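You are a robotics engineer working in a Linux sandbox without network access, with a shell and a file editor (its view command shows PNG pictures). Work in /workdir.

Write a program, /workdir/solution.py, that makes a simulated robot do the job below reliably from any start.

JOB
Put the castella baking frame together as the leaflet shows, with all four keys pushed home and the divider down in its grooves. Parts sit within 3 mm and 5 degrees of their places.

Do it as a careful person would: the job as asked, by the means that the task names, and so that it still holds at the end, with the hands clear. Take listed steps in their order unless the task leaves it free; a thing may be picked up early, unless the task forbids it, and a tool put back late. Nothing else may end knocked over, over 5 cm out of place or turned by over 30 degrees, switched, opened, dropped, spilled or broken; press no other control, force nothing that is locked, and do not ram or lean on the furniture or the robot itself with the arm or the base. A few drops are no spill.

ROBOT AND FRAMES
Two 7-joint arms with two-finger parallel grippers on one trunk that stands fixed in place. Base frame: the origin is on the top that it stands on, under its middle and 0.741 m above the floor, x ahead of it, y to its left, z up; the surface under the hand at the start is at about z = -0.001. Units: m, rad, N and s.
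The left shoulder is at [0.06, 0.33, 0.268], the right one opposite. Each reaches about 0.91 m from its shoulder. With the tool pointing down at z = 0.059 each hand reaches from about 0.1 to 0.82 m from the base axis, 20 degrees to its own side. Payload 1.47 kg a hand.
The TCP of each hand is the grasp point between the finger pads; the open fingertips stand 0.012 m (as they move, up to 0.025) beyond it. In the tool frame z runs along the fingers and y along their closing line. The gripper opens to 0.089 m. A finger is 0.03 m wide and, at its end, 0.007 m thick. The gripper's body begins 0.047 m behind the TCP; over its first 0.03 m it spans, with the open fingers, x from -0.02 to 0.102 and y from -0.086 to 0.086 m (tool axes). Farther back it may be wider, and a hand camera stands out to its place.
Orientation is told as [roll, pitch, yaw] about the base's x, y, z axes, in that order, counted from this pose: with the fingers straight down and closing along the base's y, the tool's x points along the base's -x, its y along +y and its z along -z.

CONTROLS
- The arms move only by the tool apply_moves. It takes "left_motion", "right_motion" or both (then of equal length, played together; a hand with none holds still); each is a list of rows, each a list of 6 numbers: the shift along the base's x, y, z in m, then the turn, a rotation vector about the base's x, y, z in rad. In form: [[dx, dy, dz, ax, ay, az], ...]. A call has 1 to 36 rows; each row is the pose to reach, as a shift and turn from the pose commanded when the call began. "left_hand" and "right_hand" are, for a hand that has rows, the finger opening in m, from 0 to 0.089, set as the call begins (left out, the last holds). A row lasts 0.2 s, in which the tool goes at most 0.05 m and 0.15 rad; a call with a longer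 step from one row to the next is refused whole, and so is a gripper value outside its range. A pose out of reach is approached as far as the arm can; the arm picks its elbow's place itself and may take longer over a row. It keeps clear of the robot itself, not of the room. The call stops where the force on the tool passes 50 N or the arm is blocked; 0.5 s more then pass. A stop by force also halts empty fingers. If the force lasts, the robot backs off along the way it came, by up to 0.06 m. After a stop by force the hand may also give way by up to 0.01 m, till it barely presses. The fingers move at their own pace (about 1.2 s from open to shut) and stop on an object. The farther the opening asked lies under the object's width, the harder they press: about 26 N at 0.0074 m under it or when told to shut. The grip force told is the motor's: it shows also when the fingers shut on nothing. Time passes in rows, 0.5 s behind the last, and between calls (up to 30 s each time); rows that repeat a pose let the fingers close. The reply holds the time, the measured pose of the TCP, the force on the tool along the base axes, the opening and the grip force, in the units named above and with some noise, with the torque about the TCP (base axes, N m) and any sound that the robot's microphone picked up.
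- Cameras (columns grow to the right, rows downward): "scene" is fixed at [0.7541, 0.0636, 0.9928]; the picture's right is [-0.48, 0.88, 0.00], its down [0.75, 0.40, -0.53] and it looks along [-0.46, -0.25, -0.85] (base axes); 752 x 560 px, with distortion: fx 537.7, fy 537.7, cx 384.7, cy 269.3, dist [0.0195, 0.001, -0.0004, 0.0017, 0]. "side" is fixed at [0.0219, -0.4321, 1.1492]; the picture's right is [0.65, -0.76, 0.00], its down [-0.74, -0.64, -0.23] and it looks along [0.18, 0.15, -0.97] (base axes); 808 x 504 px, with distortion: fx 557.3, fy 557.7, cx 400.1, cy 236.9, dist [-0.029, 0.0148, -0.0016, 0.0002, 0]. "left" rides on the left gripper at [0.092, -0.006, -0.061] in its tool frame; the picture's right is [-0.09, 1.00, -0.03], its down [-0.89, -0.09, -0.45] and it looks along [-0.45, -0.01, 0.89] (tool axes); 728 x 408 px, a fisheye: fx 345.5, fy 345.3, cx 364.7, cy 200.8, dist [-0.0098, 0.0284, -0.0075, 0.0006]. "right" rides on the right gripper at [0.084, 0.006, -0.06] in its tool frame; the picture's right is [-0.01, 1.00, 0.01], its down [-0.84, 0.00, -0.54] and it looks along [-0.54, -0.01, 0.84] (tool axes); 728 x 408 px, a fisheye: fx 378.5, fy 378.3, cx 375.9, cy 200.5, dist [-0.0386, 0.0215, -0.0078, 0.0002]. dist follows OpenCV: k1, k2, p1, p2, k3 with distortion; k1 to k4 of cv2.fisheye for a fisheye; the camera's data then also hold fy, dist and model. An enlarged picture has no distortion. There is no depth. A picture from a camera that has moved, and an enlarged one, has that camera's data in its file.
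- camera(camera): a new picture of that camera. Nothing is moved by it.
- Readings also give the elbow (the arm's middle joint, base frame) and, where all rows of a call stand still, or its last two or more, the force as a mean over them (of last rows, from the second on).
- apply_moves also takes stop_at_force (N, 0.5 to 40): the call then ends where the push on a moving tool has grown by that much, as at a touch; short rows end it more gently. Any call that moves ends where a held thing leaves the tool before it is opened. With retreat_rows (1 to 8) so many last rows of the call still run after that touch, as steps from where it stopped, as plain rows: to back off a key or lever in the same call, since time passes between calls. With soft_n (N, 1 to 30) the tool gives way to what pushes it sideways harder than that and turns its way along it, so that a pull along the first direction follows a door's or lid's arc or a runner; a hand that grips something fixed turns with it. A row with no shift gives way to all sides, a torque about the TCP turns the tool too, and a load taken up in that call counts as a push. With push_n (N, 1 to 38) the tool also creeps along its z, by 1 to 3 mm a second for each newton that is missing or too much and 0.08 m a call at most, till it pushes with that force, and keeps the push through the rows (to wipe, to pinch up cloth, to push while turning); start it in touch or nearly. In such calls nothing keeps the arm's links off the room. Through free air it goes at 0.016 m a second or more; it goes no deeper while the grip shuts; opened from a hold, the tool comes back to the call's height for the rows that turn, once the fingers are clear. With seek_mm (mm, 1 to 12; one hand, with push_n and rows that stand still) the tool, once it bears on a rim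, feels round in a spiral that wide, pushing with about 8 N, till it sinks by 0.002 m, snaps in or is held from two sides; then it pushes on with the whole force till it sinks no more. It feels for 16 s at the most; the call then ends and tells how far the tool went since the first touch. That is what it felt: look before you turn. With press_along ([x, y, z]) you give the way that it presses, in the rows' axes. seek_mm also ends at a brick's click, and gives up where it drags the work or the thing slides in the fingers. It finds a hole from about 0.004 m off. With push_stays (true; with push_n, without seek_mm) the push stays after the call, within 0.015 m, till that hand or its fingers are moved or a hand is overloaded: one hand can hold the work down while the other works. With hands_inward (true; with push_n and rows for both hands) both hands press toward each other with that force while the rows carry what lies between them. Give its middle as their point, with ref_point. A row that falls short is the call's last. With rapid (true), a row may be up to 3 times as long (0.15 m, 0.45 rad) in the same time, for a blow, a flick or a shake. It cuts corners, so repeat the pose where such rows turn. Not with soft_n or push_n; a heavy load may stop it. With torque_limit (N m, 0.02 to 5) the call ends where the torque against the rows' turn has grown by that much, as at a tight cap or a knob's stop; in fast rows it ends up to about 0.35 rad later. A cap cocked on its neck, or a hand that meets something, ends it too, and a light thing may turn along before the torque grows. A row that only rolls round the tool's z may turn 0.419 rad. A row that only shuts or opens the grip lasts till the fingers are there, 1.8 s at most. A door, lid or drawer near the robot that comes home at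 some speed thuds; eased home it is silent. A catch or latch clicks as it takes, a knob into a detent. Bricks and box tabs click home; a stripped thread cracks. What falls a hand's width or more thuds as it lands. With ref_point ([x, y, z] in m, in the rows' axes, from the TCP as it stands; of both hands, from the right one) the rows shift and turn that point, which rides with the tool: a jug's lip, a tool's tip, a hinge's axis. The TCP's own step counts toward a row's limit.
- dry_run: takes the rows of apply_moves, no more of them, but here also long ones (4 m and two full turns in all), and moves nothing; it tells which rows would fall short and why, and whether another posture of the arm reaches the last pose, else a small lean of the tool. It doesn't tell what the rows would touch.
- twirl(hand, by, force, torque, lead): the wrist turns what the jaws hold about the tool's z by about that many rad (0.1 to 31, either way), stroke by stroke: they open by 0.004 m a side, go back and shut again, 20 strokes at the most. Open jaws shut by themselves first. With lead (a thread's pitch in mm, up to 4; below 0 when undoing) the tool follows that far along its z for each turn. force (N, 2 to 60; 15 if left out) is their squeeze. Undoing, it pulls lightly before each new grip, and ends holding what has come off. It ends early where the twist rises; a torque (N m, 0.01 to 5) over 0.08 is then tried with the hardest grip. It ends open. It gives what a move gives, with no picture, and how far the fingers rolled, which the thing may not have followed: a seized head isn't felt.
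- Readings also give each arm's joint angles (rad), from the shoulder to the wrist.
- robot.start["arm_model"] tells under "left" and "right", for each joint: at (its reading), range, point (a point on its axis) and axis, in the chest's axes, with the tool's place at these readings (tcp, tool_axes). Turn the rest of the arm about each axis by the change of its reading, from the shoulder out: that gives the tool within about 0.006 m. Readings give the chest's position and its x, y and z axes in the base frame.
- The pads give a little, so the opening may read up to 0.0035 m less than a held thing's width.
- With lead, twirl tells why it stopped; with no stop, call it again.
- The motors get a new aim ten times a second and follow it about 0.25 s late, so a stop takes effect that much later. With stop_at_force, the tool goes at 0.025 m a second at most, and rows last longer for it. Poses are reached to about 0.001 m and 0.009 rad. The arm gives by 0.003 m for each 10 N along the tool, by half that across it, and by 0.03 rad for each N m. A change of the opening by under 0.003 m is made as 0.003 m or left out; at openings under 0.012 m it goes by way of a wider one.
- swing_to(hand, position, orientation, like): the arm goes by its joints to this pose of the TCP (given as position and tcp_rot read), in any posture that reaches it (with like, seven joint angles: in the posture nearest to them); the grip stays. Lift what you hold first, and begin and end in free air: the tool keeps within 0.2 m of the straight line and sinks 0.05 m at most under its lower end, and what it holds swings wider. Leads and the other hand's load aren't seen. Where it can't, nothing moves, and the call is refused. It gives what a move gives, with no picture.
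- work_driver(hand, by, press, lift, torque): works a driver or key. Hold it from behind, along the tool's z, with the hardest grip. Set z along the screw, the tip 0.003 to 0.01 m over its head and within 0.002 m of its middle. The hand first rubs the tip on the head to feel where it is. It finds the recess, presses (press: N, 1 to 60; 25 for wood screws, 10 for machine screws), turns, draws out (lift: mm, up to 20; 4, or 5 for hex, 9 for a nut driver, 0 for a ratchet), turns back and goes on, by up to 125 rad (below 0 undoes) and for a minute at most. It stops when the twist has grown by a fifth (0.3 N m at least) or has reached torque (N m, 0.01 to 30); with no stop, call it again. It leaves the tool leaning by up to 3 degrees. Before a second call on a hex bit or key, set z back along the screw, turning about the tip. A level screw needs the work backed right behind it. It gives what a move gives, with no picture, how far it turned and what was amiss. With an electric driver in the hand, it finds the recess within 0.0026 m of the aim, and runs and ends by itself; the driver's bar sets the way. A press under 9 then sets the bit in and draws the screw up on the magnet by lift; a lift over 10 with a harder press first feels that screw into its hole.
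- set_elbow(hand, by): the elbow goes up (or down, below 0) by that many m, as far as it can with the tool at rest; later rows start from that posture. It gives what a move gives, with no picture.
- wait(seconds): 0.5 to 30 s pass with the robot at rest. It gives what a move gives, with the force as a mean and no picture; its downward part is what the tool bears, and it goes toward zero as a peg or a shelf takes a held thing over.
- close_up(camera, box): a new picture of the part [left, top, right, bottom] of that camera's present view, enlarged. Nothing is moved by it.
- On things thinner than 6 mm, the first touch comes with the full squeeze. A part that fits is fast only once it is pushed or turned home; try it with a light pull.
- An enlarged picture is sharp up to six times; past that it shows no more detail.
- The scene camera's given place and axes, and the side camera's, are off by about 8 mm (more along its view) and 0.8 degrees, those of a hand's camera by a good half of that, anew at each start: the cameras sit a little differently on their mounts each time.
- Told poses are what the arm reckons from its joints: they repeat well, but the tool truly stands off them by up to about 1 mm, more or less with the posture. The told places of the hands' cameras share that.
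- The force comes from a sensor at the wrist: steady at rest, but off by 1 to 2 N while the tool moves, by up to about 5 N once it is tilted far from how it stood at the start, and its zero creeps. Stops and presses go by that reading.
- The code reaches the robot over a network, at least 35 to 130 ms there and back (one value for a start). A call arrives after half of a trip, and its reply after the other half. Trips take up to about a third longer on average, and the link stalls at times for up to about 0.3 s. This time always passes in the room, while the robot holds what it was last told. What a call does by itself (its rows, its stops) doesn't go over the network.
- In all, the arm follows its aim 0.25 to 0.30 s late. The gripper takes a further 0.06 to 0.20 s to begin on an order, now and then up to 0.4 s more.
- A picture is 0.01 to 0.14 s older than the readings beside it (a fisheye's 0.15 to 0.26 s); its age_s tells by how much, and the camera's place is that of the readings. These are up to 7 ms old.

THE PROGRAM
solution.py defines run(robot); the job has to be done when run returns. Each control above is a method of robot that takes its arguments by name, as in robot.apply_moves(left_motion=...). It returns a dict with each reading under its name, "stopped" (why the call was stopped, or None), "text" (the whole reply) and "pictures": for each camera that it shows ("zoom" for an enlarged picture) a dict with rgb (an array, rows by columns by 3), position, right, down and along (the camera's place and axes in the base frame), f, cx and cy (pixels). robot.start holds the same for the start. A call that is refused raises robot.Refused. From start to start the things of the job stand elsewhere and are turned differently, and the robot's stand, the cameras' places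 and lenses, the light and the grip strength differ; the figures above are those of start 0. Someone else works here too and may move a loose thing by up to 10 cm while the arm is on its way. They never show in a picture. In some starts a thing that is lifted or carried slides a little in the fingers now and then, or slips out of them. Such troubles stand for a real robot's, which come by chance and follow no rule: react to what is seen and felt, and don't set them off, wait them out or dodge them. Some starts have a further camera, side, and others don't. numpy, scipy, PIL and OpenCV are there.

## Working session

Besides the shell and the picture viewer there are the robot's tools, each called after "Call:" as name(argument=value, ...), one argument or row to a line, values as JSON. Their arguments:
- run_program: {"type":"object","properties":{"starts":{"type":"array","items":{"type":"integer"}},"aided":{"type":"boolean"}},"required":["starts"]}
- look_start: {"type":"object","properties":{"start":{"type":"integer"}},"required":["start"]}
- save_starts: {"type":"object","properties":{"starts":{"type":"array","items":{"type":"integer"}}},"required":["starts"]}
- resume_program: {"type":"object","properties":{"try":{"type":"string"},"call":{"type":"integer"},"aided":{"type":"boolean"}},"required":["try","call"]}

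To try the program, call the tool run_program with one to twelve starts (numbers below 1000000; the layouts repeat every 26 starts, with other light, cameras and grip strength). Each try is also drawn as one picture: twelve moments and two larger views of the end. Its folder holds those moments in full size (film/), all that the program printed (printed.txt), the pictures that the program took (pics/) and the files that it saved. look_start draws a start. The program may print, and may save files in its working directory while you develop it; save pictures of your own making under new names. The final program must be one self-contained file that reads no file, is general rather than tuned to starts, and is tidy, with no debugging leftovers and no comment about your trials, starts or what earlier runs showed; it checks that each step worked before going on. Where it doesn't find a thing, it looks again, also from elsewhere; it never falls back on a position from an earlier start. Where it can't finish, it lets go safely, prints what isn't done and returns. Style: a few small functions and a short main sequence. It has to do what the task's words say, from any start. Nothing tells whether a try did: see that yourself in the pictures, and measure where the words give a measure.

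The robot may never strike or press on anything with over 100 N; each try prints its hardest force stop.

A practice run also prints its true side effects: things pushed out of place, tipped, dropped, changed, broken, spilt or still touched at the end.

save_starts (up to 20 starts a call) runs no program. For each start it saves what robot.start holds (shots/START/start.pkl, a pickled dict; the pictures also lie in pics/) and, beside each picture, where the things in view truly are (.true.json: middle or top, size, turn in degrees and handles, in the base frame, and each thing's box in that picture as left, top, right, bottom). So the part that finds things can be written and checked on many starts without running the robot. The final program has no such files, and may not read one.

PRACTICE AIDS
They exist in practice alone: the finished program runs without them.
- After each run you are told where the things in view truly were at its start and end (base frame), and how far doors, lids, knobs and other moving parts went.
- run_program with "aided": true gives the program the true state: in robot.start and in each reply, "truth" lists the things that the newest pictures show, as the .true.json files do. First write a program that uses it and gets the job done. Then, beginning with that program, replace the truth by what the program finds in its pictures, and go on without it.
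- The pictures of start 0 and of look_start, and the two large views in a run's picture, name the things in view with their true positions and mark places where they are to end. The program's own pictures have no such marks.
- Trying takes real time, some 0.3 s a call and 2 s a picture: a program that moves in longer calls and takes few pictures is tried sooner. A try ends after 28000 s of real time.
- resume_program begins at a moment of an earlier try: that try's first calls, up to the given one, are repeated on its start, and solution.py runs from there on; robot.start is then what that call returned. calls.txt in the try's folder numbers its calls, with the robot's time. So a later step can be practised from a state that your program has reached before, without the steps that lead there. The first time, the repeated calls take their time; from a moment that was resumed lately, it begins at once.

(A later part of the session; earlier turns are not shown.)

```bash
cd /workdir; cat dev/p1_geometry.py dev/p2_views.py
```

```text
"""Puts the castella baking frame together: a side, both ends, the other side, four keys, the divider.

Parts are found by fitting their edges to the pictures, which also calibrates the cameras.
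Every move is checked beforehand against a box model of the arms and the bench, and every
step is checked afterwards by looking.
"""
import collections
import functools
import itertools

import cv2
import numpy as np
from scipy.spatial.transform import Rotation

X, Y, Z = np.eye(3)
NIL = np.zeros(3)
MM = 0.001
inv, norm = np.linalg.inv, np.linalg.norm


class Setback(Exception):
    """A step did not go as planned, so it has to be planned again from what is seen now."""


def attempt(step, *arguments):
    """The step's result, or None where it meets a setback."""
    try:
        return step(*arguments)
    except Setback:
        return None


# ---------------------------------------------------------------- poses and boxes

def unit(v):
    return v / (norm(v, axis=-1, keepdims=True) + 1e-12)


def dot(a, b):
    return np.einsum("...i,...i", a, b)


def pose(at=NIL, turn=NIL):
    """4 x 4 poses from places and rotation vectors."""
    turn = np.array(turn, float)
    T = np.zeros(np.broadcast_shapes(np.shape(at), turn.shape)[:-1] + (4, 4))
    T[..., :3, :3] = Rotation.from_rotvec(turn.reshape(-1, 3)).as_matrix().reshape(turn.shape + (3,))
    T[..., :3, 3], T[..., 3, 3] = at, 1
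    return T


def framed(at, x, y, z):
    """4 x 4 poses from places and axes."""
    top = np.stack(np.broadcast_arrays(x, y, z, at), -1)
    return np.concatenate([top, np.broadcast_to([0, 0, 0, 1.0], top.shape[:-2] + (1, 4))], -2)


def place(T):
    return T[..., :3, 3]


def axis(T, k):
    return T[..., :3, k]


def apply(T, points):
    return points @ T[..., :3, :3].swapaxes(-1, -2) + place(T)[..., None, :]


def moved(T, shift=NIL, turn=NIL):
    """T shifted, and turned about its own origin, in base axes."""
    result = pose(shift, turn) @ T
    result[..., :3, 3] = place(T) + shift
    return result


def plumb(T):
    """T, turned as little as it takes to set one of its axes upright."""
    k = np.argmax(abs(T[2, :3]))
    return moved(T, turn=Rotation.align_vectors([Z * np.sign(T[2, k])], [axis(T, k)])[0].as_rotvec())


def change(a, b):
    """The shift and turn that take pose a to the poses b."""
    turn = b[..., :3, :3] @ a[..., :3, :3].swapaxes(-1, -2)
    turn = Rotation.from_matrix(turn.reshape(-1, 3, 3)).as_rotvec().reshape(turn.shape[:-1])
    return np.concatenate([place(b) - place(a), turn], -1)


def near(a, b, shift, turn):
    way = change(a, b)
    return (norm(way[..., :3], axis=-1) < shift) & (norm(way[..., 3:], axis=-1) < turn)


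def line(a, b, step, turn=0.1):
    """Evenly spaced poses from a to b."""
    way = change(a, b)
    t = np.linspace(0, 1, 2 + int(max(norm(way[:3]) / step, norm(way[3:]) / turn)))[:, None]
    return moved(a, t * way[:3], t * way[3:])


def choices(*values):
    """Every combination of the values, as one column for each kind."""
    return [column.reshape(-1, 1) for column in np.meshgrid(*values)]


def boxes(*spans):
    """Boxes (three axes, middle, half sizes) from spans x0, x1, y0, y1, z0, z1 in mm."""
    spans = np.reshape(spans, (-1, 3, 2)) * MM
    axes = np.broadcast_to(np.eye(3), (len(spans), 3, 3))
    return np.concatenate([axes, spans.mean(2)[:, None], np.ptp(spans, axis=2)[:, None] / 2], 1)


def placed(T, solid, scale=1.0):
    """The boxes of a solid at each of the poses T."""
    result = (solid * np.c_[[1, 1, 1, scale, scale]]) @ T[..., None, :3, :3].swapaxes(-1, -2)
    result[..., 3, :] += place(T)[..., None, :]
    result[..., 4, :] = solid[:, 4] * scale
    return result


def grown(solid, margin):
    return solid + np.c_[[0, 0, 0, 0, margin]]


def covered(points, solid):
    """Which of the points lie in one of the boxes."""
    return sum(((abs((points - box[3]) @ box[:3].T) < box[4]).all(1) for box in solid), np.zeros(len(points))) > 0


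def separation(a, b):
    """How far apart boxes are, pair by pair, along their best separating axis."""
    a, b = (np.ascontiguousarray(np.moveaxis(c, 0, -1), np.float32) for c in (a, b))
    crossed = np.cross(a[:3, None], b[None, :3], axis=2).reshape((9,) + a.shape[1:])
    ways = np.ascontiguousarray(np.concatenate([a[:3], b[:3], crossed + 1e-4]))
    spokes = np.concatenate([a[:3] * a[4, :, None], b[:3] * b[4, :, None], a[3:4] - b[3:4]])
    spans = abs(np.einsum("win,kin->kwn", ways, spokes))
    return ((spans[6] - spans[:6].sum(0)) / norm(ways, axis=1)).max(0)


def gap(solids, others, enough=0.03):
    """The clearance, up to `enough`, between each of the solids and the other boxes."""
    own = solids.reshape(-1, 5, 3)
    reach, other_reach = (np.einsum("nki,nk->in", abs(c[:, :3]), c[:, 4]) for c in (own, others))
    i, j = np.nonzero(np.all([abs(own[:, 3, k, None] - others[:, 3, k]) < reach[k, :, None] + (other_reach[k] + enough)
                              for k in range(3)], 0))
    result = np.full(len(own), float(enough))
    for first in range(0, len(i), 2000):
        batch = slice(first, first + 2000)
        np.minimum.at(result, i[batch], separation(own[i[batch]], others[j[batch]]).astype(float))
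    return result.reshape(solids.shape[:-2]).min(-1)


def first_hit(eye, rays, solid):
    """How far each ray from the eye goes before it enters one of the boxes."""
    start = dot(solid[:, :3], (eye - solid[:, 3])[:, None]).astype(np.float32)
    half = (solid[:, 4] - 0.02 * MM).astype(np.float32)
    enter, leave = -np.inf, np.inf
    for k in range(3):
        pace = (1 / (rays @ solid[:, k].T + 1e-9)).astype(np.float32)
        middle, span = -start[:, k] * pace, half[:, k] * abs(pace)
        enter, leave = np.maximum(enter, middle - span), np.minimum(leave, middle + span)
    return np.where((enter < leave) & (enter > 0), enter, np.inf).min(1, initial=np.inf)


# ---------------------------------------------------------------- the parts' shapes

def ring(points):
    return list(zip(points, points[1:] + points[:1]))


def loft(*rings):
    """The edges of a solid that runs through these rings of points."""
    rails = [edge for a, b in zip(rings, rings[1:]) for edge in zip(a, b)]
    return ring(rings[0]) + ring(rings[-1]) + rails


def level_ring(x0, x1, y, z):
    return [(x0, -y, z), (x1, -y, z), (x1, y, z), (x0, y, z)]


def both_ends(edges):
    return edges + [[(-x, y, z) for x, y, z in edge] for edge in edges]


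class Shape:
    """A part at its nominal size, given in mm: x runs along it, y through it and z up."""

    def __init__(self, name, edges, bulk, solid=None, alike=(), similar=(), spacing=7, bevel=0, holes=()):
        self.name, self.holes = name, np.reshape(holes, (-1, 1)) * MM * X
        self.bulk = boxes(*bulk)                    # its outline; the first box is the one to grip
        self.solid = boxes(*(solid or bulk))        # with its holes
        self.half = (abs(self.bulk[:, 3]) + self.bulk[:, 4]).max(0)
        self.alike = pose(turn=np.pi * np.array([NIL, *alike]))         # half turns that change nothing
        self.similar = pose(turn=np.pi * np.array([NIL, *similar]))     # half turns that change little
        points, tangents = [], []
        for a, b in np.array(edges, float):
            count = max(2 + 2 * bevel, round(norm(b - a) / spacing))
            points += [a + (b - a) * (k + 1) / (count + 1) for k in range(count)]
            tangents += [unit(b - a)] * count
        self.points, self.tangents = np.array(points) * MM, np.array(tangents)
        self.bevels = bevel * MM * (abs(self.points - self.bulk[0, 3]) < self.bulk[0, 4] + 1e-6).all(1)
        around = unit(np.array(list(itertools.product((-2, -0.7, 0.7, 2), repeat=3))))
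        self.inward = unit(self.contains(self.points[:, None] + 2.5 * MM * around) @ around)
        cloud = np.random.default_rng(0).uniform(-1, 1, (400, 3)) * self.half
        self.inside = cloud[self.contains(cloud, MM)][:48]

    def contains(self, points, margin=0.0):
        return (abs(points[..., None, :] - self.solid[:, 3]) < self.solid[:, 4] - margin).all(-1).any(-1)


def side_shape():
    outline = [(-133, -9), (133, -9), (133, 9), (5.6, 9), (5.6, 3.1), (-5.6, 3.1), (-5.6, 9), (-133, 9)]
    mortise = [(90.25, -15.8), (109.75, -15.8), (109.75, 15.8), (90.25, 15.8)]
    edges = loft(*([(x, y, z) for x, y in outline] for z in (-35, 35)))
    edges += both_ends(loft(*([(x, y, z) for x, z in mortise] for y in (-9, 9))))
    solid = [(-6, 6, -9, 3.1, -35, 35)]
    for s in (-1, 1):
        solid += [(5.6 * s, 90.25 * s, -9, 9, -35, 35), (109.75 * s, 133 * s, -9, 9, -35, 35),
                  (90 * s, 110 * s, -9, 9, 15.8, 35), (90 * s, 110 * s, -9, 9, -35, -15.8)]
    return Shape("long side", edges, [(-133, 133, -9, 9, -35, 35)], solid, alike=[Y], similar=[Z])


def end_shape():
    def section(x, y, z):
        return [(x, -y, -z), (x, y, -z), (x, y, z), (x, -y, z)]

    edges = loft(section(99.5, 9, 15.2), section(103.5, 7, 13.2))[4:]
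    for s in (-1, 1):
        edges += ring(level_ring(72.4, 84, 4.35, 15.2 * s)) + [[(55, -9, 35 * s), (55, 9, 35 * s)]]
        for y in (-9, 9):
            steps = [(0, y, 35 * s), (55, y, 35 * s), (55, y, 15.2 * s), (99.5, y, 15.2 * s)]
            edges += list(zip(steps, steps[1:]))
    body = (-55, 55, -9, 9, -35, 35)
    solid = [body] + [(-99.5 - 2 * c, 99.5 + 2 * c, c - 9, 9 - c, c - 15.2, 15.2 - c) for c in (0, 1, 2)]
    return Shape("short end", both_ends(edges), [body, (-103.5, 103.5, -9, 9, -15.2, 15.2)], solid,
                 alike=[X, Y, Z], spacing=5, holes=(-78, 78))


def divider_shape():
    rings = [level_ring(c - 60.8, 60.8 - c, 5 - c, z) for c, z in ((1.2, -35), (0, -32), (0, 32), (1.2, 35))]
    solid = [(-60.8, 60.8, -5, 5, -32, 32), (-59.6, 59.6, -3.8, 3.8, -35, 35)]
    return Shape("divider", loft(*rings[1:3]) + ring(rings[0]) + ring(rings[3]), [(-60.8, 60.8, -5, 5, -35, 35)],
                 solid, alike=[X, Y, Z], spacing=6)


def key_shape():
    """The shank is flush with the head on the -x side, which goes against the frame."""
    head, shank = (-11, 11, -7, 7, -2.3, 42.9), (-11, -1, -4, 4, -42.9, -2.3)
    edges = loft(level_ring(-11, 11, 7, -2.3), level_ring(-11, 11, 7, 42.9))
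    edges += loft(level_ring(-11, -1, 4, -2.7), level_ring(-11, -1, 4, -18),
                  level_ring(-11, -4.1, 4, -38.5), level_ring(-10, -5, 2.85, -42.9))[4:]
    solid = [head, (-11, -1, -4, 4, -18, -2), (-11, -2.6, -4, 4, -28, -2), (-11, -4.1, -4, 4, -38.5, -2),
             (-10, -5, -2.85, 2.85, -42.9, -2)]
    return Shape("key", edges, [head, shank], solid, similar=[Z], spacing=3, bevel=1)


def holder_shape():
    edges = loft(level_ring(-119, 119, 14.2, -19.5), level_ring(-119, 119, 14.2, 24.2))
    block = (-119, 119, -14.2, 14.2, -19.5, 24)
    return Shape("key holder", edges, [block, (-125, 125, -31, 31, -24, -18)], [block], alike=[Z],
                 holes=(-90, -30, 30, 90))


SIDE, END, DIVIDER, KEY, HOLDER = side_shape(), end_shape(), divider_shape(), key_shape(), holder_shape()
from p1_geometry import *


# ---------------------------------------------------------------- cameras and pictures

class Camera:
    """What has been learnt about one camera: how it sits off its told pose, and its colour cast."""

    def __init__(self, name):
        self.name, self.error, self.tint = name, np.zeros(6), None

    def nudge(self, by):
        self.error = self.error + by


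class View:
    """One picture, with the boxes of the robot and of the parts as they stood when it was taken."""

    def __init__(self, camera, picture, screens):
        self.camera, self.lens, self.error = camera, picture, np.zeros(6)
        rough = framed(*(np.array(picture[k], float) for k in ("position", "right", "down", "along")))
        self.told = pose(place(rough), Rotation.from_matrix(rough[:3, :3]).as_rotvec())
        self.screens = screens
        self.focal = np.array([picture["f"], picture.get("fy", picture["f"])])
        self.middle = np.array([picture["cx"], picture["cy"]]) - 0.5
        self.rgb = cv2.GaussianBlur(picture["rgb"].astype(np.float32), (0, 0), 0.7)
        self.size = np.array(self.rgb.shape[1::-1])
        level = np.log(cv2.GaussianBlur(self.rgb, (0, 0), 0.8) + 8)
        self.tone = np.dstack([level[..., :2] - level[..., 1:], level[..., 1]])
        self.wood = self.redwood = None

    @property
    def T(self):
        return moved(self.told @ pose(*self.camera.error.reshape(2, 3)), *self.error.reshape(2, 3))

    def nudge(self, by):
        self.error = self.error + by

    def radius(self, angle):
        """How far from the picture's middle a ray at this angle to the lens axis lands."""
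        k = self.lens.get("dist", np.zeros(5))
        if self.lens.get("model") == "fisheye":
            return angle * np.polyval([k[3], k[2], k[1], k[0], 1], angle * angle)
        return np.tan(angle) * np.polyval([k[4], k[1], k[0], 1], np.tan(angle) ** 2)

    def project(self, points):
        """The pixels of these points, and which of them are in the picture."""
        T = self.T.astype(points.dtype)
        local = (points - place(T)) @ T[:3, :3]
        off = np.hypot(local[..., 0], local[..., 1]) + 1e-12
        angle = np.arctan2(off, local[..., 2])
        flat = local[..., :2] * (self.radius(np.minimum(angle, 1.1)) / off)[..., None]
        if self.lens.get("model") == "radial":
            skew = np.array(self.lens["dist"][3:1:-1])
            flat = flat * (1 + 2 * flat @ skew)[..., None] + skew * dot(flat, flat)[..., None]
        pixels = flat * self.focal + self.middle
        return pixels, (angle < 0.98) & (pixels > 1).all(-1) & (pixels < self.size - 2).all(-1)

    def rays(self, step):
        """The direction of every step-th pixel."""
        pixels = np.dstack(np.meshgrid(*(np.arange(step // 2, n, step) for n in self.size)))
        flat, angles = (pixels - self.middle) / self.focal, np.linspace(0, 1.1, 100)
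        angle = np.interp(norm(flat, axis=2), self.radius(angles), angles)[..., None]
        return np.dstack([unit(flat) * np.sin(angle), np.cos(angle)]) @ self.T[:3, :3].T

    def sees(self, points, solid=boxes()):
        """Which of the points are in the picture and hidden neither by the robot nor by the solid."""
        seen, eye = self.project(points)[1], place(self.T)
        rays = points[seen] - eye
        seen[seen] = first_hit(eye, unit(rays), np.concatenate([self.screens, solid])) > norm(rays, axis=1) - MM
        return seen

    def mark_wood(self, board_points):
        """Rates each pixel from 0 to 1 as wood, and as the keys' dark red wood, by its tone against the board's."""
        tones = sample(self.tone, self.project(board_points[self.sees(board_points)])[0])
        if self.camera.tint is None and len(tones) > len(board_points) / 5:
            self.camera.tint = np.median(tones[tones[:, 0] < np.percentile(tones[:, 0], 30) + 0.08], 0)
        tone = self.tone - (self.neutral() + [-0.1, 0.21, -0.5] if self.camera.tint is None else self.camera.tint)
        self.wood = np.clip((tone @ [1, 0.45, 0] - 0.09) / 0.14, 0, 1).astype(np.float32)
        self.redwood = np.clip((tone @ [1, -0.3, -0.2] - 0.42) / 0.2, 0, 1).astype(np.float32) * self.wood

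    def hidden(self):
        """The pixels that the robot covers."""
        rays = self.rays(8)
        hidden = np.isfinite(first_hit(place(self.T), rays.reshape(-1, 3), grown(self.screens, MM)))
        return cv2.resize(hidden.reshape(rays.shape[:2]).astype(np.float32), self.size)

    @property
    def maybe_wood(self):
        return np.maximum(self.wood, self.hidden)

    def neutral(self):
        """The tone of the brighter grey things in the picture."""
        pale = self.tone[(norm(self.tone[..., :2] - [0.03, 0.05], axis=2) < 0.2) & (self.rgb.max(2) < 250)]
        blue = pale @ [0, -1, 1]
        return np.median(pale[blue >= np.percentile(blue, 75)], 0) if len(pale) else np.array([0, 0, 5.0])

    def green(self):
        tone = cv2.GaussianBlur(self.tone, (0, 0), 1.5) - self.neutral()
        return (tone @ [-2, 1, 0] > 0.2) & (tone[..., 0] < -0.02)


def sample(image, pixels):
    """The image's values at the nearest pixels."""
    column, row = np.moveaxis(np.rint(pixels).astype(int), -1, 0)
    return image[row.clip(0, image.shape[0] - 1), column.clip(0, image.shape[1] - 1)]


def find_board(views, level):
    """The pose of the green board's top, with x along it, and its half length and width."""
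    cell = 0.005
    grid = np.dstack(np.broadcast_arrays(*np.meshgrid(np.arange(-0.2, 1.2, cell), np.arange(-1, 1, cell)), level))
    votes, looks = np.zeros((2,) + grid.shape[:2])
    for view in views:
        seen = view.sees(grid.reshape(-1, 3)).reshape(looks.shape)
        looks += seen
        votes += seen & sample(view.green(), view.project(grid)[0])
    mask = cv2.morphologyEx((votes > looks / 3.5).astype(np.uint8), cv2.MORPH_OPEN, np.ones((5, 5)))
    count, labels = cv2.connectedComponents(cv2.dilate(mask, np.ones((13, 13))))
    if count < 2:
        raise Setback("the board is not in sight")
    cells = np.argwhere((labels == np.bincount(labels[mask > 0]).argmax()) & (mask > 0))
    points = grid[tuple(cells.T)]
    frames = pose(turn=Z * np.radians(np.arange(0, 180, 0.5))[:, None])
    spans = np.percentile(apply(inv(frames), points), [0.5, 99.5], axis=1)
    best = np.argmin(spans[1, :, 1] - spans[0, :, 1])
    return frames[best] @ pose(spans[:, best].mean(0)), np.ptp(spans[:, best, :2], axis=0) / 2 / 0.99


def print_beside(board, views):
    """How much black print on a pale ground the pictures show along the board's +y edge."""
    along, up = np.random.default_rng(0).uniform(0, 1, (2, 3000))
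    points = apply(board, np.c_[0.36 * along - 0.18, 0.205 + 0.11 * up, 0.03 + 0.19 * up])
    marks = []
    for view in views:
        grey, patch = np.log(view.rgb[..., 1] + 8), np.ones((9, 9))
        ink = (cv2.morphologyEx(grey, cv2.MORPH_BLACKHAT, patch) > 0.25) & (cv2.dilate(grey, patch) > np.percentile(grey, 60))
        marks.append(sample(ink, view.project(points[view.sees(points)])[0]))
    return np.concatenate(marks + [[0]]).mean()
```

```bash
cd /workdir; cat dev/p3_robot.py
```

```text
from p2_views import *


# ---------------------------------------------------------------- the robot and the bench

WIDEST = 0.089
MOST_ROWS = 36
RISES = np.array([0, 15, 30, 45, 60, 80, 100, 120, 150, 190, 240, 300, 360]) * MM
PALM = boxes((-24, 24, -46, 46, -85, -47), (-38, 38, -48, 48, -205, -85), (20, 104, -22, 22, -115, -47),
             (-68, -30, -18, 18, -127, -81))
TRUNK = boxes((-110, 55, -65, 65, 0, 135), (-75, 25, -40, 40, 0, 1200))
JOINT_RANGE = np.array([[-2.2, -0.85, -1, 0.75, -1.9, 0.35, -2.93], [2.2, 1.6, 1, 2.95, 1.9, 2.2, 2.93]])
TUCKED, STRETCHED = np.array([[0, -0.62, 0, 2.19, 0, 1.57, 0], [0, 0.1, 0, 1.47, 0, 1.57, 0]])
DOWN = pose(turn=np.pi * Y)


def fingertip(opening):
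    """How far the fingertips stand beyond the TCP."""
    return np.sqrt(0.055 ** 2 - (opening / 2 - 0.009) ** 2) - 0.030


def fingers(opening):
    """The fingers' pads, backs and knuckles as boxes in the tool frame."""
    y, z = opening / 2 / MM, fingertip(opening) / MM
    pieces = (15, 6, 0, 43), (8, 10.5, 5, 43), (13, 22, 42, 56), (13, 42, 54, 80)
    return boxes(*((-x, x, s * y, s * (y + thick), z - root, z - tip) for x, thick, tip, root in pieces for s in (-1, 1)))


def claimed(body):
    """The room that the other arm keeps out of: an arm's boxes, with a wide berth on the shoulder's bulging side."""
    return np.concatenate([body[:-1], placed(pose(-0.015 * body[-1, 1]), grown(body[-1:], 0.02))])


class Part:
    def __init__(self, shape, T, resting=True):
        self.shape, self.T, self.resting = shape, T, resting

    @property
    def fallen(self):
        return abs(self.T[2, 2]) < 0.7

    def nudge(self, by):
        self.T = moved(self.T, by[:3], by[3:])


class Arm:
    """The joints and links of one arm, which always works with its elbow up."""

    def __init__(self, start, name, tool):
        model = start["arm_model"][name]
        chest = framed(np.array(start["chest position"]), *np.array(start["chest axes"]))
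        self.points, self.axes = apply(chest, np.array(model["point"])), unit(np.array(model["axis"]) @ chest[:3, :3].T)
        self.zero, self.tool, self.sense = np.array(model["at"]), tool, np.sign(self.axes[0, 2])
        self.shoulder, _, elbow, wrist, _, flange = self.points[1:]
        self.upper, self.fore = norm(elbow - self.shoulder), norm(wrist - elbow)
        self.kinks = np.arccos(abs(dot(self.axes[[2, 4]], unit(np.array([elbow - self.shoulder, wrist - elbow])))))
        self.length = dot(place(tool) - wrist, axis(tool, 2))
        heel = place(tool) - self.length * axis(tool, 2)
        self.crank = norm(heel - wrist)
        self.column = placed(pose(self.shoulder), boxes((-65, 65, -65, 65, -270, -60)))
        self.limbs = {}
        for joint, a, b, hinge, inner, outer, thick in ((5, wrist, heel, 5, 52, 52, 50), (3, elbow, wrist, 3, 58, 108, 55),
                                                        (2, self.shoulder, elbow, 3, 102, 60, 58)):
            x, y = unit(b - a), -self.sense * self.axes[hinge]
            limb = boxes((-thick, norm(b - a) / MM + 45, -inner, outer, -thick, thick))
            self.limbs[joint] = placed(framed(a, x, y, np.cross(x, y)), limb)

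    def joints(self, T):
        """The joint angles at these tool poses."""
        z = axis(T, 2)
        wrist = heel = place(T) - self.length * z - self.shoulder
        for _ in range(8):
            out, span = unit(wrist * [1, 1, 0]), norm(wrist, axis=-1).clip(0.06, self.upper + self.fore - 1e-6)
            slope = np.arctan2(dot(wrist, out), wrist[..., 2])
            upper = slope - self.kinks[0] - np.arccos((self.upper ** 2 + span ** 2 - self.fore ** 2) / (2 * self.upper * span))
            fore = slope + self.kinks[1] + np.arccos((self.fore ** 2 + span ** 2 - self.upper ** 2) / (2 * self.fore * span))
            forearm = out * np.sin(fore)[..., None] + Z * np.cos(fore)[..., None]
            hinge = unit(np.cross(forearm, z))
            crank = np.cross(z, hinge)
            wrist = heel - self.crank * crank
        across = np.cross(Z, out)
        return np.stack([self.sense * np.arctan2(out[..., 1], out[..., 0]), upper, 0 * upper, fore - upper,
                         self.sense * np.arctan2(dot(np.cross(across, hinge), forearm), dot(across, hinge)),
                         np.arccos(dot(forearm, z).clip(-1, 1)),
                         self.sense * np.arctan2(-dot(crank, axis(T, 1)), dot(crank, axis(T, 0)))], -1)

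    def links(self, angles):
        """How each link has moved, at these joint angles, from where it was at the start."""
        turns = pose(self.points, (angles - self.zero)[..., None] * self.axes) @ pose(-self.points)
        return list(itertools.accumulate(np.moveaxis(turns, -3, 0), np.matmul))

    def tool_at(self, angles):
        return self.links(angles)[-1] @ self.tool

    def reaches(self, T, leeway=0.0):
        """Which tool poses the arm takes without being stretched, cramped or near a joint's limit."""
        angles, heel = self.joints(T), place(T) - self.length * axis(T, 2) - self.shoulder
        within = (angles > JOINT_RANGE[0] - leeway) & (angles < JOINT_RANGE[1] + leeway)
        return within.all(-1) & (norm(heel[..., :2], axis=-1) > 0.19 - leeway / 4)

    def body(self, T, angles, opening):
        """The boxes of fingers, gripper and arm."""
        links = self.links(angles)
        return np.concatenate([placed(T, np.concatenate([fingers(opening), PALM]))]
                              + [placed(links[joint], limb) for joint, limb in self.limbs.items()], -3)


class Hand(Arm):
    """One arm's readings and moves."""

    def __init__(self, cell, name):
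        self.cell, self.name = cell, name
        self.load = self.hold = self.width = self.loose_width = None
        super().__init__(cell.reply, name, self.T)
        self.aim, self.parked = self.T, self.column
        self.bracket = inv(self.T) @ View(None, cell.reply["pictures"][name], None).told

    def reading(self, what):
        return np.array(self.cell.reply[f"{self.name}_{what}"], float)

    @property
    def T(self):
        return pose(self.reading("position"), Rotation.from_euler("xyz", self.reading("tcp_rot")).as_rotvec()) @ DOWN

    @property
    def angles(self):
        return self.reading("joint angles")

    @property
    def opening(self):
        return float(self.reading("grip_width"))

    @property
    def other(self):
        return next(hand for hand in self.cell.hands if hand is not self)

    def standing(self):
        return self.body(self.T, self.angles, self.opening)

    def room(self, T, opening, obstacles, carried=None, angles=None):
        """The clearance at these tool poses; carried are boxes in the tool frame."""
        body = self.body(T, self.joints(T) if angles is None else angles, opening)
        others = np.concatenate([obstacles, self.cell.furniture, self.cell.ground, TRUNK, self.other.column])
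        room = np.minimum(gap(body, others), gap(body[..., :-3, :, :], self.column))
        if carried is not None:
            room = np.minimum(room, gap(placed(T, carried), np.concatenate([others, self.column])))
        return room

    def present_room(self, T, angles=None, sway=0.0):
        """The clearance at these tool poses for the hand and its load, with all else as it stands."""
        cell = self.cell
        obstacles = np.concatenate([cell.bulk(p for p in cell.parts if p is not self.load), self.other.standing()])
        carried = grown(placed(self.hold, self.load.shape.bulk, cell.scale), sway) if self.load else None
        return self.room(T, self.opening, grown(obstacles, sway), carried, angles)

    def route(self, goal):
        """The poses to go through on a clear way to the goal: up as far as needed, across and down."""
        ends = np.array([self.aim, goal])
        slack = min(self.present_room(self.aim), 0) - 2 * MM, 0
        headroom = RISES[np.cumprod(self.reaches(moved(ends[:, None], Z * RISES[1:, None]), 0.15), 1).sum(1)]

        @functools.cache
        def raised(height):
            rises = (height - place(ends)[:, 2]).clip(0, headroom)
            tops = moved(ends, Z * rises[:, None])
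            angles = np.where([[rises[0] > 0], [True]], self.joints(tops), self.angles)
            clear = all(self.present_room(line(*pair, 0.01)).min() > least for *pair, least in zip(ends, tops, slack))
            return tops, angles, self.present_room(tops, angles).min() if clear else -1

        detours = (0, 0.5), (0.3, 0.5), (0.6, 0.5), (1, 0.5), (1, 0.15), (1, 0.85), (-0.5, 0.5), (-1, 0.5)
        for margin, (tuck, share), height in itertools.product((0.008, 0.0005), detours, place(ends)[:, 2].min() + RISES):
            tops, (first, last), room = raised(height)
            middle = first + share * (last - first)
            middle[1:6] += abs(tuck) * ((TUCKED if tuck > 0 else STRETCHED) - middle)[1:6]
            stops = [first, middle, last] if tuck or abs(last[0] - first[0]) > 1.1 else [first, last]
            angles = np.concatenate([np.linspace(a, b, 48 // (len(stops) - 1)) for a, b in zip(stops, stops[1:])])
            if room > margin and self.present_room(self.tool_at(angles), angles, 0.003 + margin / 2).min() > margin:
                return [tops[0], *map(self.tool_at, stops[1:-1]), tops[1]]
        raise Setback(f"the {self.name} hand has no clear way")

    def find_way(self, goal):
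        """A route to the goal; where there is none, an idle other hand makes way and this one edges out of its corner."""
        route = attempt(self.route, goal)
        if not route and not self.other.load:
            self.other.park()
            route = attempt(self.route, goal)
        if not route and self.present_room(self.aim) > -0.008:
            steps = moved(self.aim, np.hstack(choices((0, -0.025, 0.025), (0, -0.025, 0.025), 0.025)))
            self.glide(steps[np.argmax(self.present_room(steps) + self.reaches(steps, 0.12))], stop_at_force=6)
        return route or self.route(goal)

    def travel(self, goal):
        """Takes the hand, and what it holds, through free air to the goal."""
        def arrives(move, T):
            move = self.glide if near(self.aim, T, 0.03, 0.15) else move
            return near(self.aim, T, 0.3 * MM, 0.003) or not move(T) and near(self.T, T, 0.005, 0.05)

        if not self.reaches(goal, 0.12):
            raise Setback(f"the {self.name} hand cannot reach its goal")
        for _ in range(2):
            top, *swings = self.find_way(goal)
            if arrives(self.glide, top) and all(arrives(self.swing, T) for T in swings) and arrives(self.glide, goal):
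                return
            self.aim = self.T
            note("ASTRAY", self.cell.reply["stopped"], self.angles)
            if self.cell.reply["stopped"]:
                break
        raise Setback(f"the {self.name} hand did not arrive")

    def swing(self, goal):
        """Goes to the goal by the joints; a way that is refused is taken in halves."""
        angles, orientation = self.joints(goal), Rotation.from_matrix((goal @ DOWN)[:3, :3]).as_euler("xyz")
        try:
            reply = self.cell.robot.swing_to(hand=self.name, position=place(goal).tolist(),
                                             orientation=orientation.tolist(), like=angles.tolist())
        except self.cell.robot.Refused:
            note("REFUSED", self.name, self.angles, angles, place(self.T), place(goal))
            if near(self.T, goal, 0.1, 0.45):
                return self.glide(goal)
            return self.swing(self.tool_at((self.angles + angles) / 2)) or self.swing(goal)
        return self.take_reply(reply, goal)

    def glide(self, goal, step=0.025, pause=0, opening=None, **options):
        """Goes straight to the goal and stays for `pause` rows; returns why it stopped early, if it did."""
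        step = max(step, norm(place(goal) - place(self.aim)) / (MOST_ROWS - 1 - pause))
        rows = change(self.aim, line(self.aim, goal, step)[1:]).tolist()
        options[f"{self.name}_motion"] = rows + rows[-1:] * pause
        if opening is not None:
            options[f"{self.name}_hand"] = float(min(opening, WIDEST))
        return self.take_reply(self.cell.robot.apply_moves(**options), goal)

    def set_opening(self, opening):
        self.glide(self.aim, opening=opening)

    def take_reply(self, reply, goal):
        self.cell.reply, stopped = reply, reply["stopped"]
        self.aim = self.T if stopped else goal
        for hand in self.cell.hands:
            if hand.load:
                hand.check_load(lost=hand is self and "left the tool" in str(stopped))
        return stopped

    def check_load(self, lost=False):
        """Moves the load along with the hand, if the fingers still have it."""
        part = self.load
        way = change(part.T, self.T @ self.hold) * ([1, 1, 0, 0, 0, 1] if part.resting else 1)
        part.T = moved(part.T, way[:3], way[3:])
        if lost or self.opening < self.width - 0.004:
            self.load = None
            raise Setback(f"a {part.shape.name} slipped out of the {self.name} hand")

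    def park(self):
        """Folds the arm and turns it as far out of the way as there is room."""
        sweep, stretch, spin = np.meshgrid(np.arange(0.8, -1.1, -0.2), (0, 0.25, 0.5, 0.75), (0, -2, -1, 1, 2), indexing="ij")
        spots = self.tool_at(TUCKED + np.stack([sweep, stretch, 0 * spin, -stretch, 0 * spin, 0 * spin, spin], -1))
        room = self.room(spots, WIDEST, boxes()).min(2).clip(max=0.014)
        free = room.max(1) > 0.005
        for k in free.argmax() + np.flatnonzero(np.cumprod(free[free.argmax():]))[::-1]:
            spot = spots[k, room[k].argmax(), 0]
            if near(self.aim, spot, 0.01, 0.1):
                break
            if attempt(self.route, spot):
                self.travel(spot)
                break
        self.parked = claimed(self.standing())


class Cell:
    """The robot and all that is known of the bench in front of it."""

    def __init__(self, robot):
        self.robot, self.reply = robot, robot.start
        self.hands = [Hand(self, "left"), Hand(self, "right")]
        self.cameras = {name: Camera(name) for name in robot.start["pictures"]}
        self.arms_at_start = np.concatenate([hand.standing() for hand in self.hands])
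        self.parts, self.base, self.site, self.calibrated = [], None, boxes(), False
        self.rng, self.unrest = np.random.default_rng(0), 0.0
        self.scale, self.level = 1.0, 0.006
        self.board, self.board_half, self.furniture = None, None, None

    def find_bench(self, views):
        """Finds the board, and sets room aside for the leaflet beside it and for the wall behind that."""
        board, self.board_half = find_board(views, self.level)
        self.board = max((board, moved(board, turn=np.pi * Z)), key=lambda T: print_beside(T, views))
        wall = placed(self.board, boxes((-350, -140, 378, 600, 0, 1500), (-350, 250, 520, 600, 0, 1500)))
        while (touched := gap(wall[:, None], self.arms_at_start) < 0.014).any():
            wall[touched, 3] += 0.005 * axis(self.board, 1)
        leaflet = placed(self.board @ pose(0.178 * Y, -0.52 * X), boxes((-252, 252, 0, 35, -20, 297)))
        self.furniture = np.concatenate([leaflet, wall])
        for view in views:
            self.mark_wood(view)

    @property
    def ground(self):
        x, y = self.board_half / MM
        return placed(moved(self.board, Z * (self.level - self.board[2, 3])),
                      boxes((-x, x, -y, y, -50, 0), (-3000, 3000, -3000, 3000, -500, -11.5)))

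    def nudge(self, by):
        self.level, self.scale = self.level + by[0], self.scale + by[1]

    def settled(self, shape, T):
        """The poses T, raised or lowered to rest on the board; an upright key rests in its holder."""
        height = abs(T[..., 2, :3]) @ shape.half + 0.0067 * (shape is KEY) * (T[..., 2, 2] > 0.99)
        return moved(T, Z * (self.level + self.scale * height - T[..., 2, 3])[..., None])

    def on_board(self, points, margin=0.0):
        return (abs(apply(inv(self.board), points)[..., :2]) < self.board_half - margin).all(-1)

    def bulk(self, parts):
        return np.concatenate([boxes()] + [placed(p.T, p.shape.bulk, self.scale) for p in parts])

    def solid(self, parts):
        return np.concatenate([boxes()] + [placed(p.T, p.shape.solid, self.scale) for p in parts])

    def of(self, shape):
        return [part for part in self.parts if part.shape is shape]

    def view(self, name, picture):
        screens = [TRUNK]
        for hand in self.hands:
            screens += [hand.column, placed(hand.T, fingers(hand.opening)) if hand.name == name else hand.standing()]
        view = View(self.cameras[name], picture, np.concatenate(screens))
        if self.board is not None:
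            self.mark_wood(view)
        return view

    def mark_wood(self, view):
        spots = np.random.default_rng(0).uniform(-0.9, 0.9, (600, 3)) * np.r_[self.board_half, 0]
        view.mark_wood(apply(self.board, spots))

    def picture(self, name):
        return self.view(name, self.robot.camera(camera=name)["pictures"][name])


def aim_camera(hand, target, distance, dislike, lowest=0.0):
    """Points the camera at the target from the free place that dislike(joint angles, camera poses) rates lowest."""
    slants, headings, rolls, far = np.meshgrid(np.radians([0, 15, 30, 45, 60]), np.radians(np.arange(0, 360, 22.5)),
                                               np.radians(np.arange(0, 360, 22.5)), [1, 1.25, 1.6, 2.1])
    turns = [pose(turn=a.reshape(-1, 1) * k) for a, k in ((headings, Z), (np.pi + slants, Y), (rolls, Z))]
    eyes = pose(target) @ turns[0] @ turns[1] @ turns[2] @ pose(-Z * distance * far.reshape(-1, 1))
    tools = eyes @ inv(hand.bracket)
    lean = np.arccos(-tools[:, 2, 2].clip(-1, 1))
    usable = hand.reaches(tools) & (lean < 0.8) & (tools[:, 2, 3] > lowest)
    cost = dislike(hand.joints(tools[usable]), eyes[usable]) + (0.6 * lean + 1.5 * far.ravel())[usable]
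    tools = tools[usable][np.argsort(cost)[:np.isfinite(cost).sum()]]
    for first in range(0, len(tools), 40):
        batch = tools[first:first + 40]
        for tool in batch[hand.present_room(batch) > 0.022][:1]:
            if attempt(hand.route, tool):
                hand.travel(tool)
                return True
    return False


def scan(hand, targets, distance, lowest):
    """Pictures of the targets, with the wrist turned further for each, from steep and from slanted in turn."""
    views, spins = [], np.linspace(2.4, -2.4, len(targets)) * (1 if hand.angles[6] > 0 else -1)
    for target, spin, slant in zip(targets, spins, itertools.cycle((0.0, 0.7))):
        def dislike(angles, eyes):
            return abs(angles[:, 6] - spin) + 1.5 * abs(np.arccos(-eyes[:, 2, 2].clip(-1, 1)) - slant)

        if aim_camera(hand, target, distance, dislike, lowest):
            views.append(hand.cell.picture(hand.name))
    return views
```

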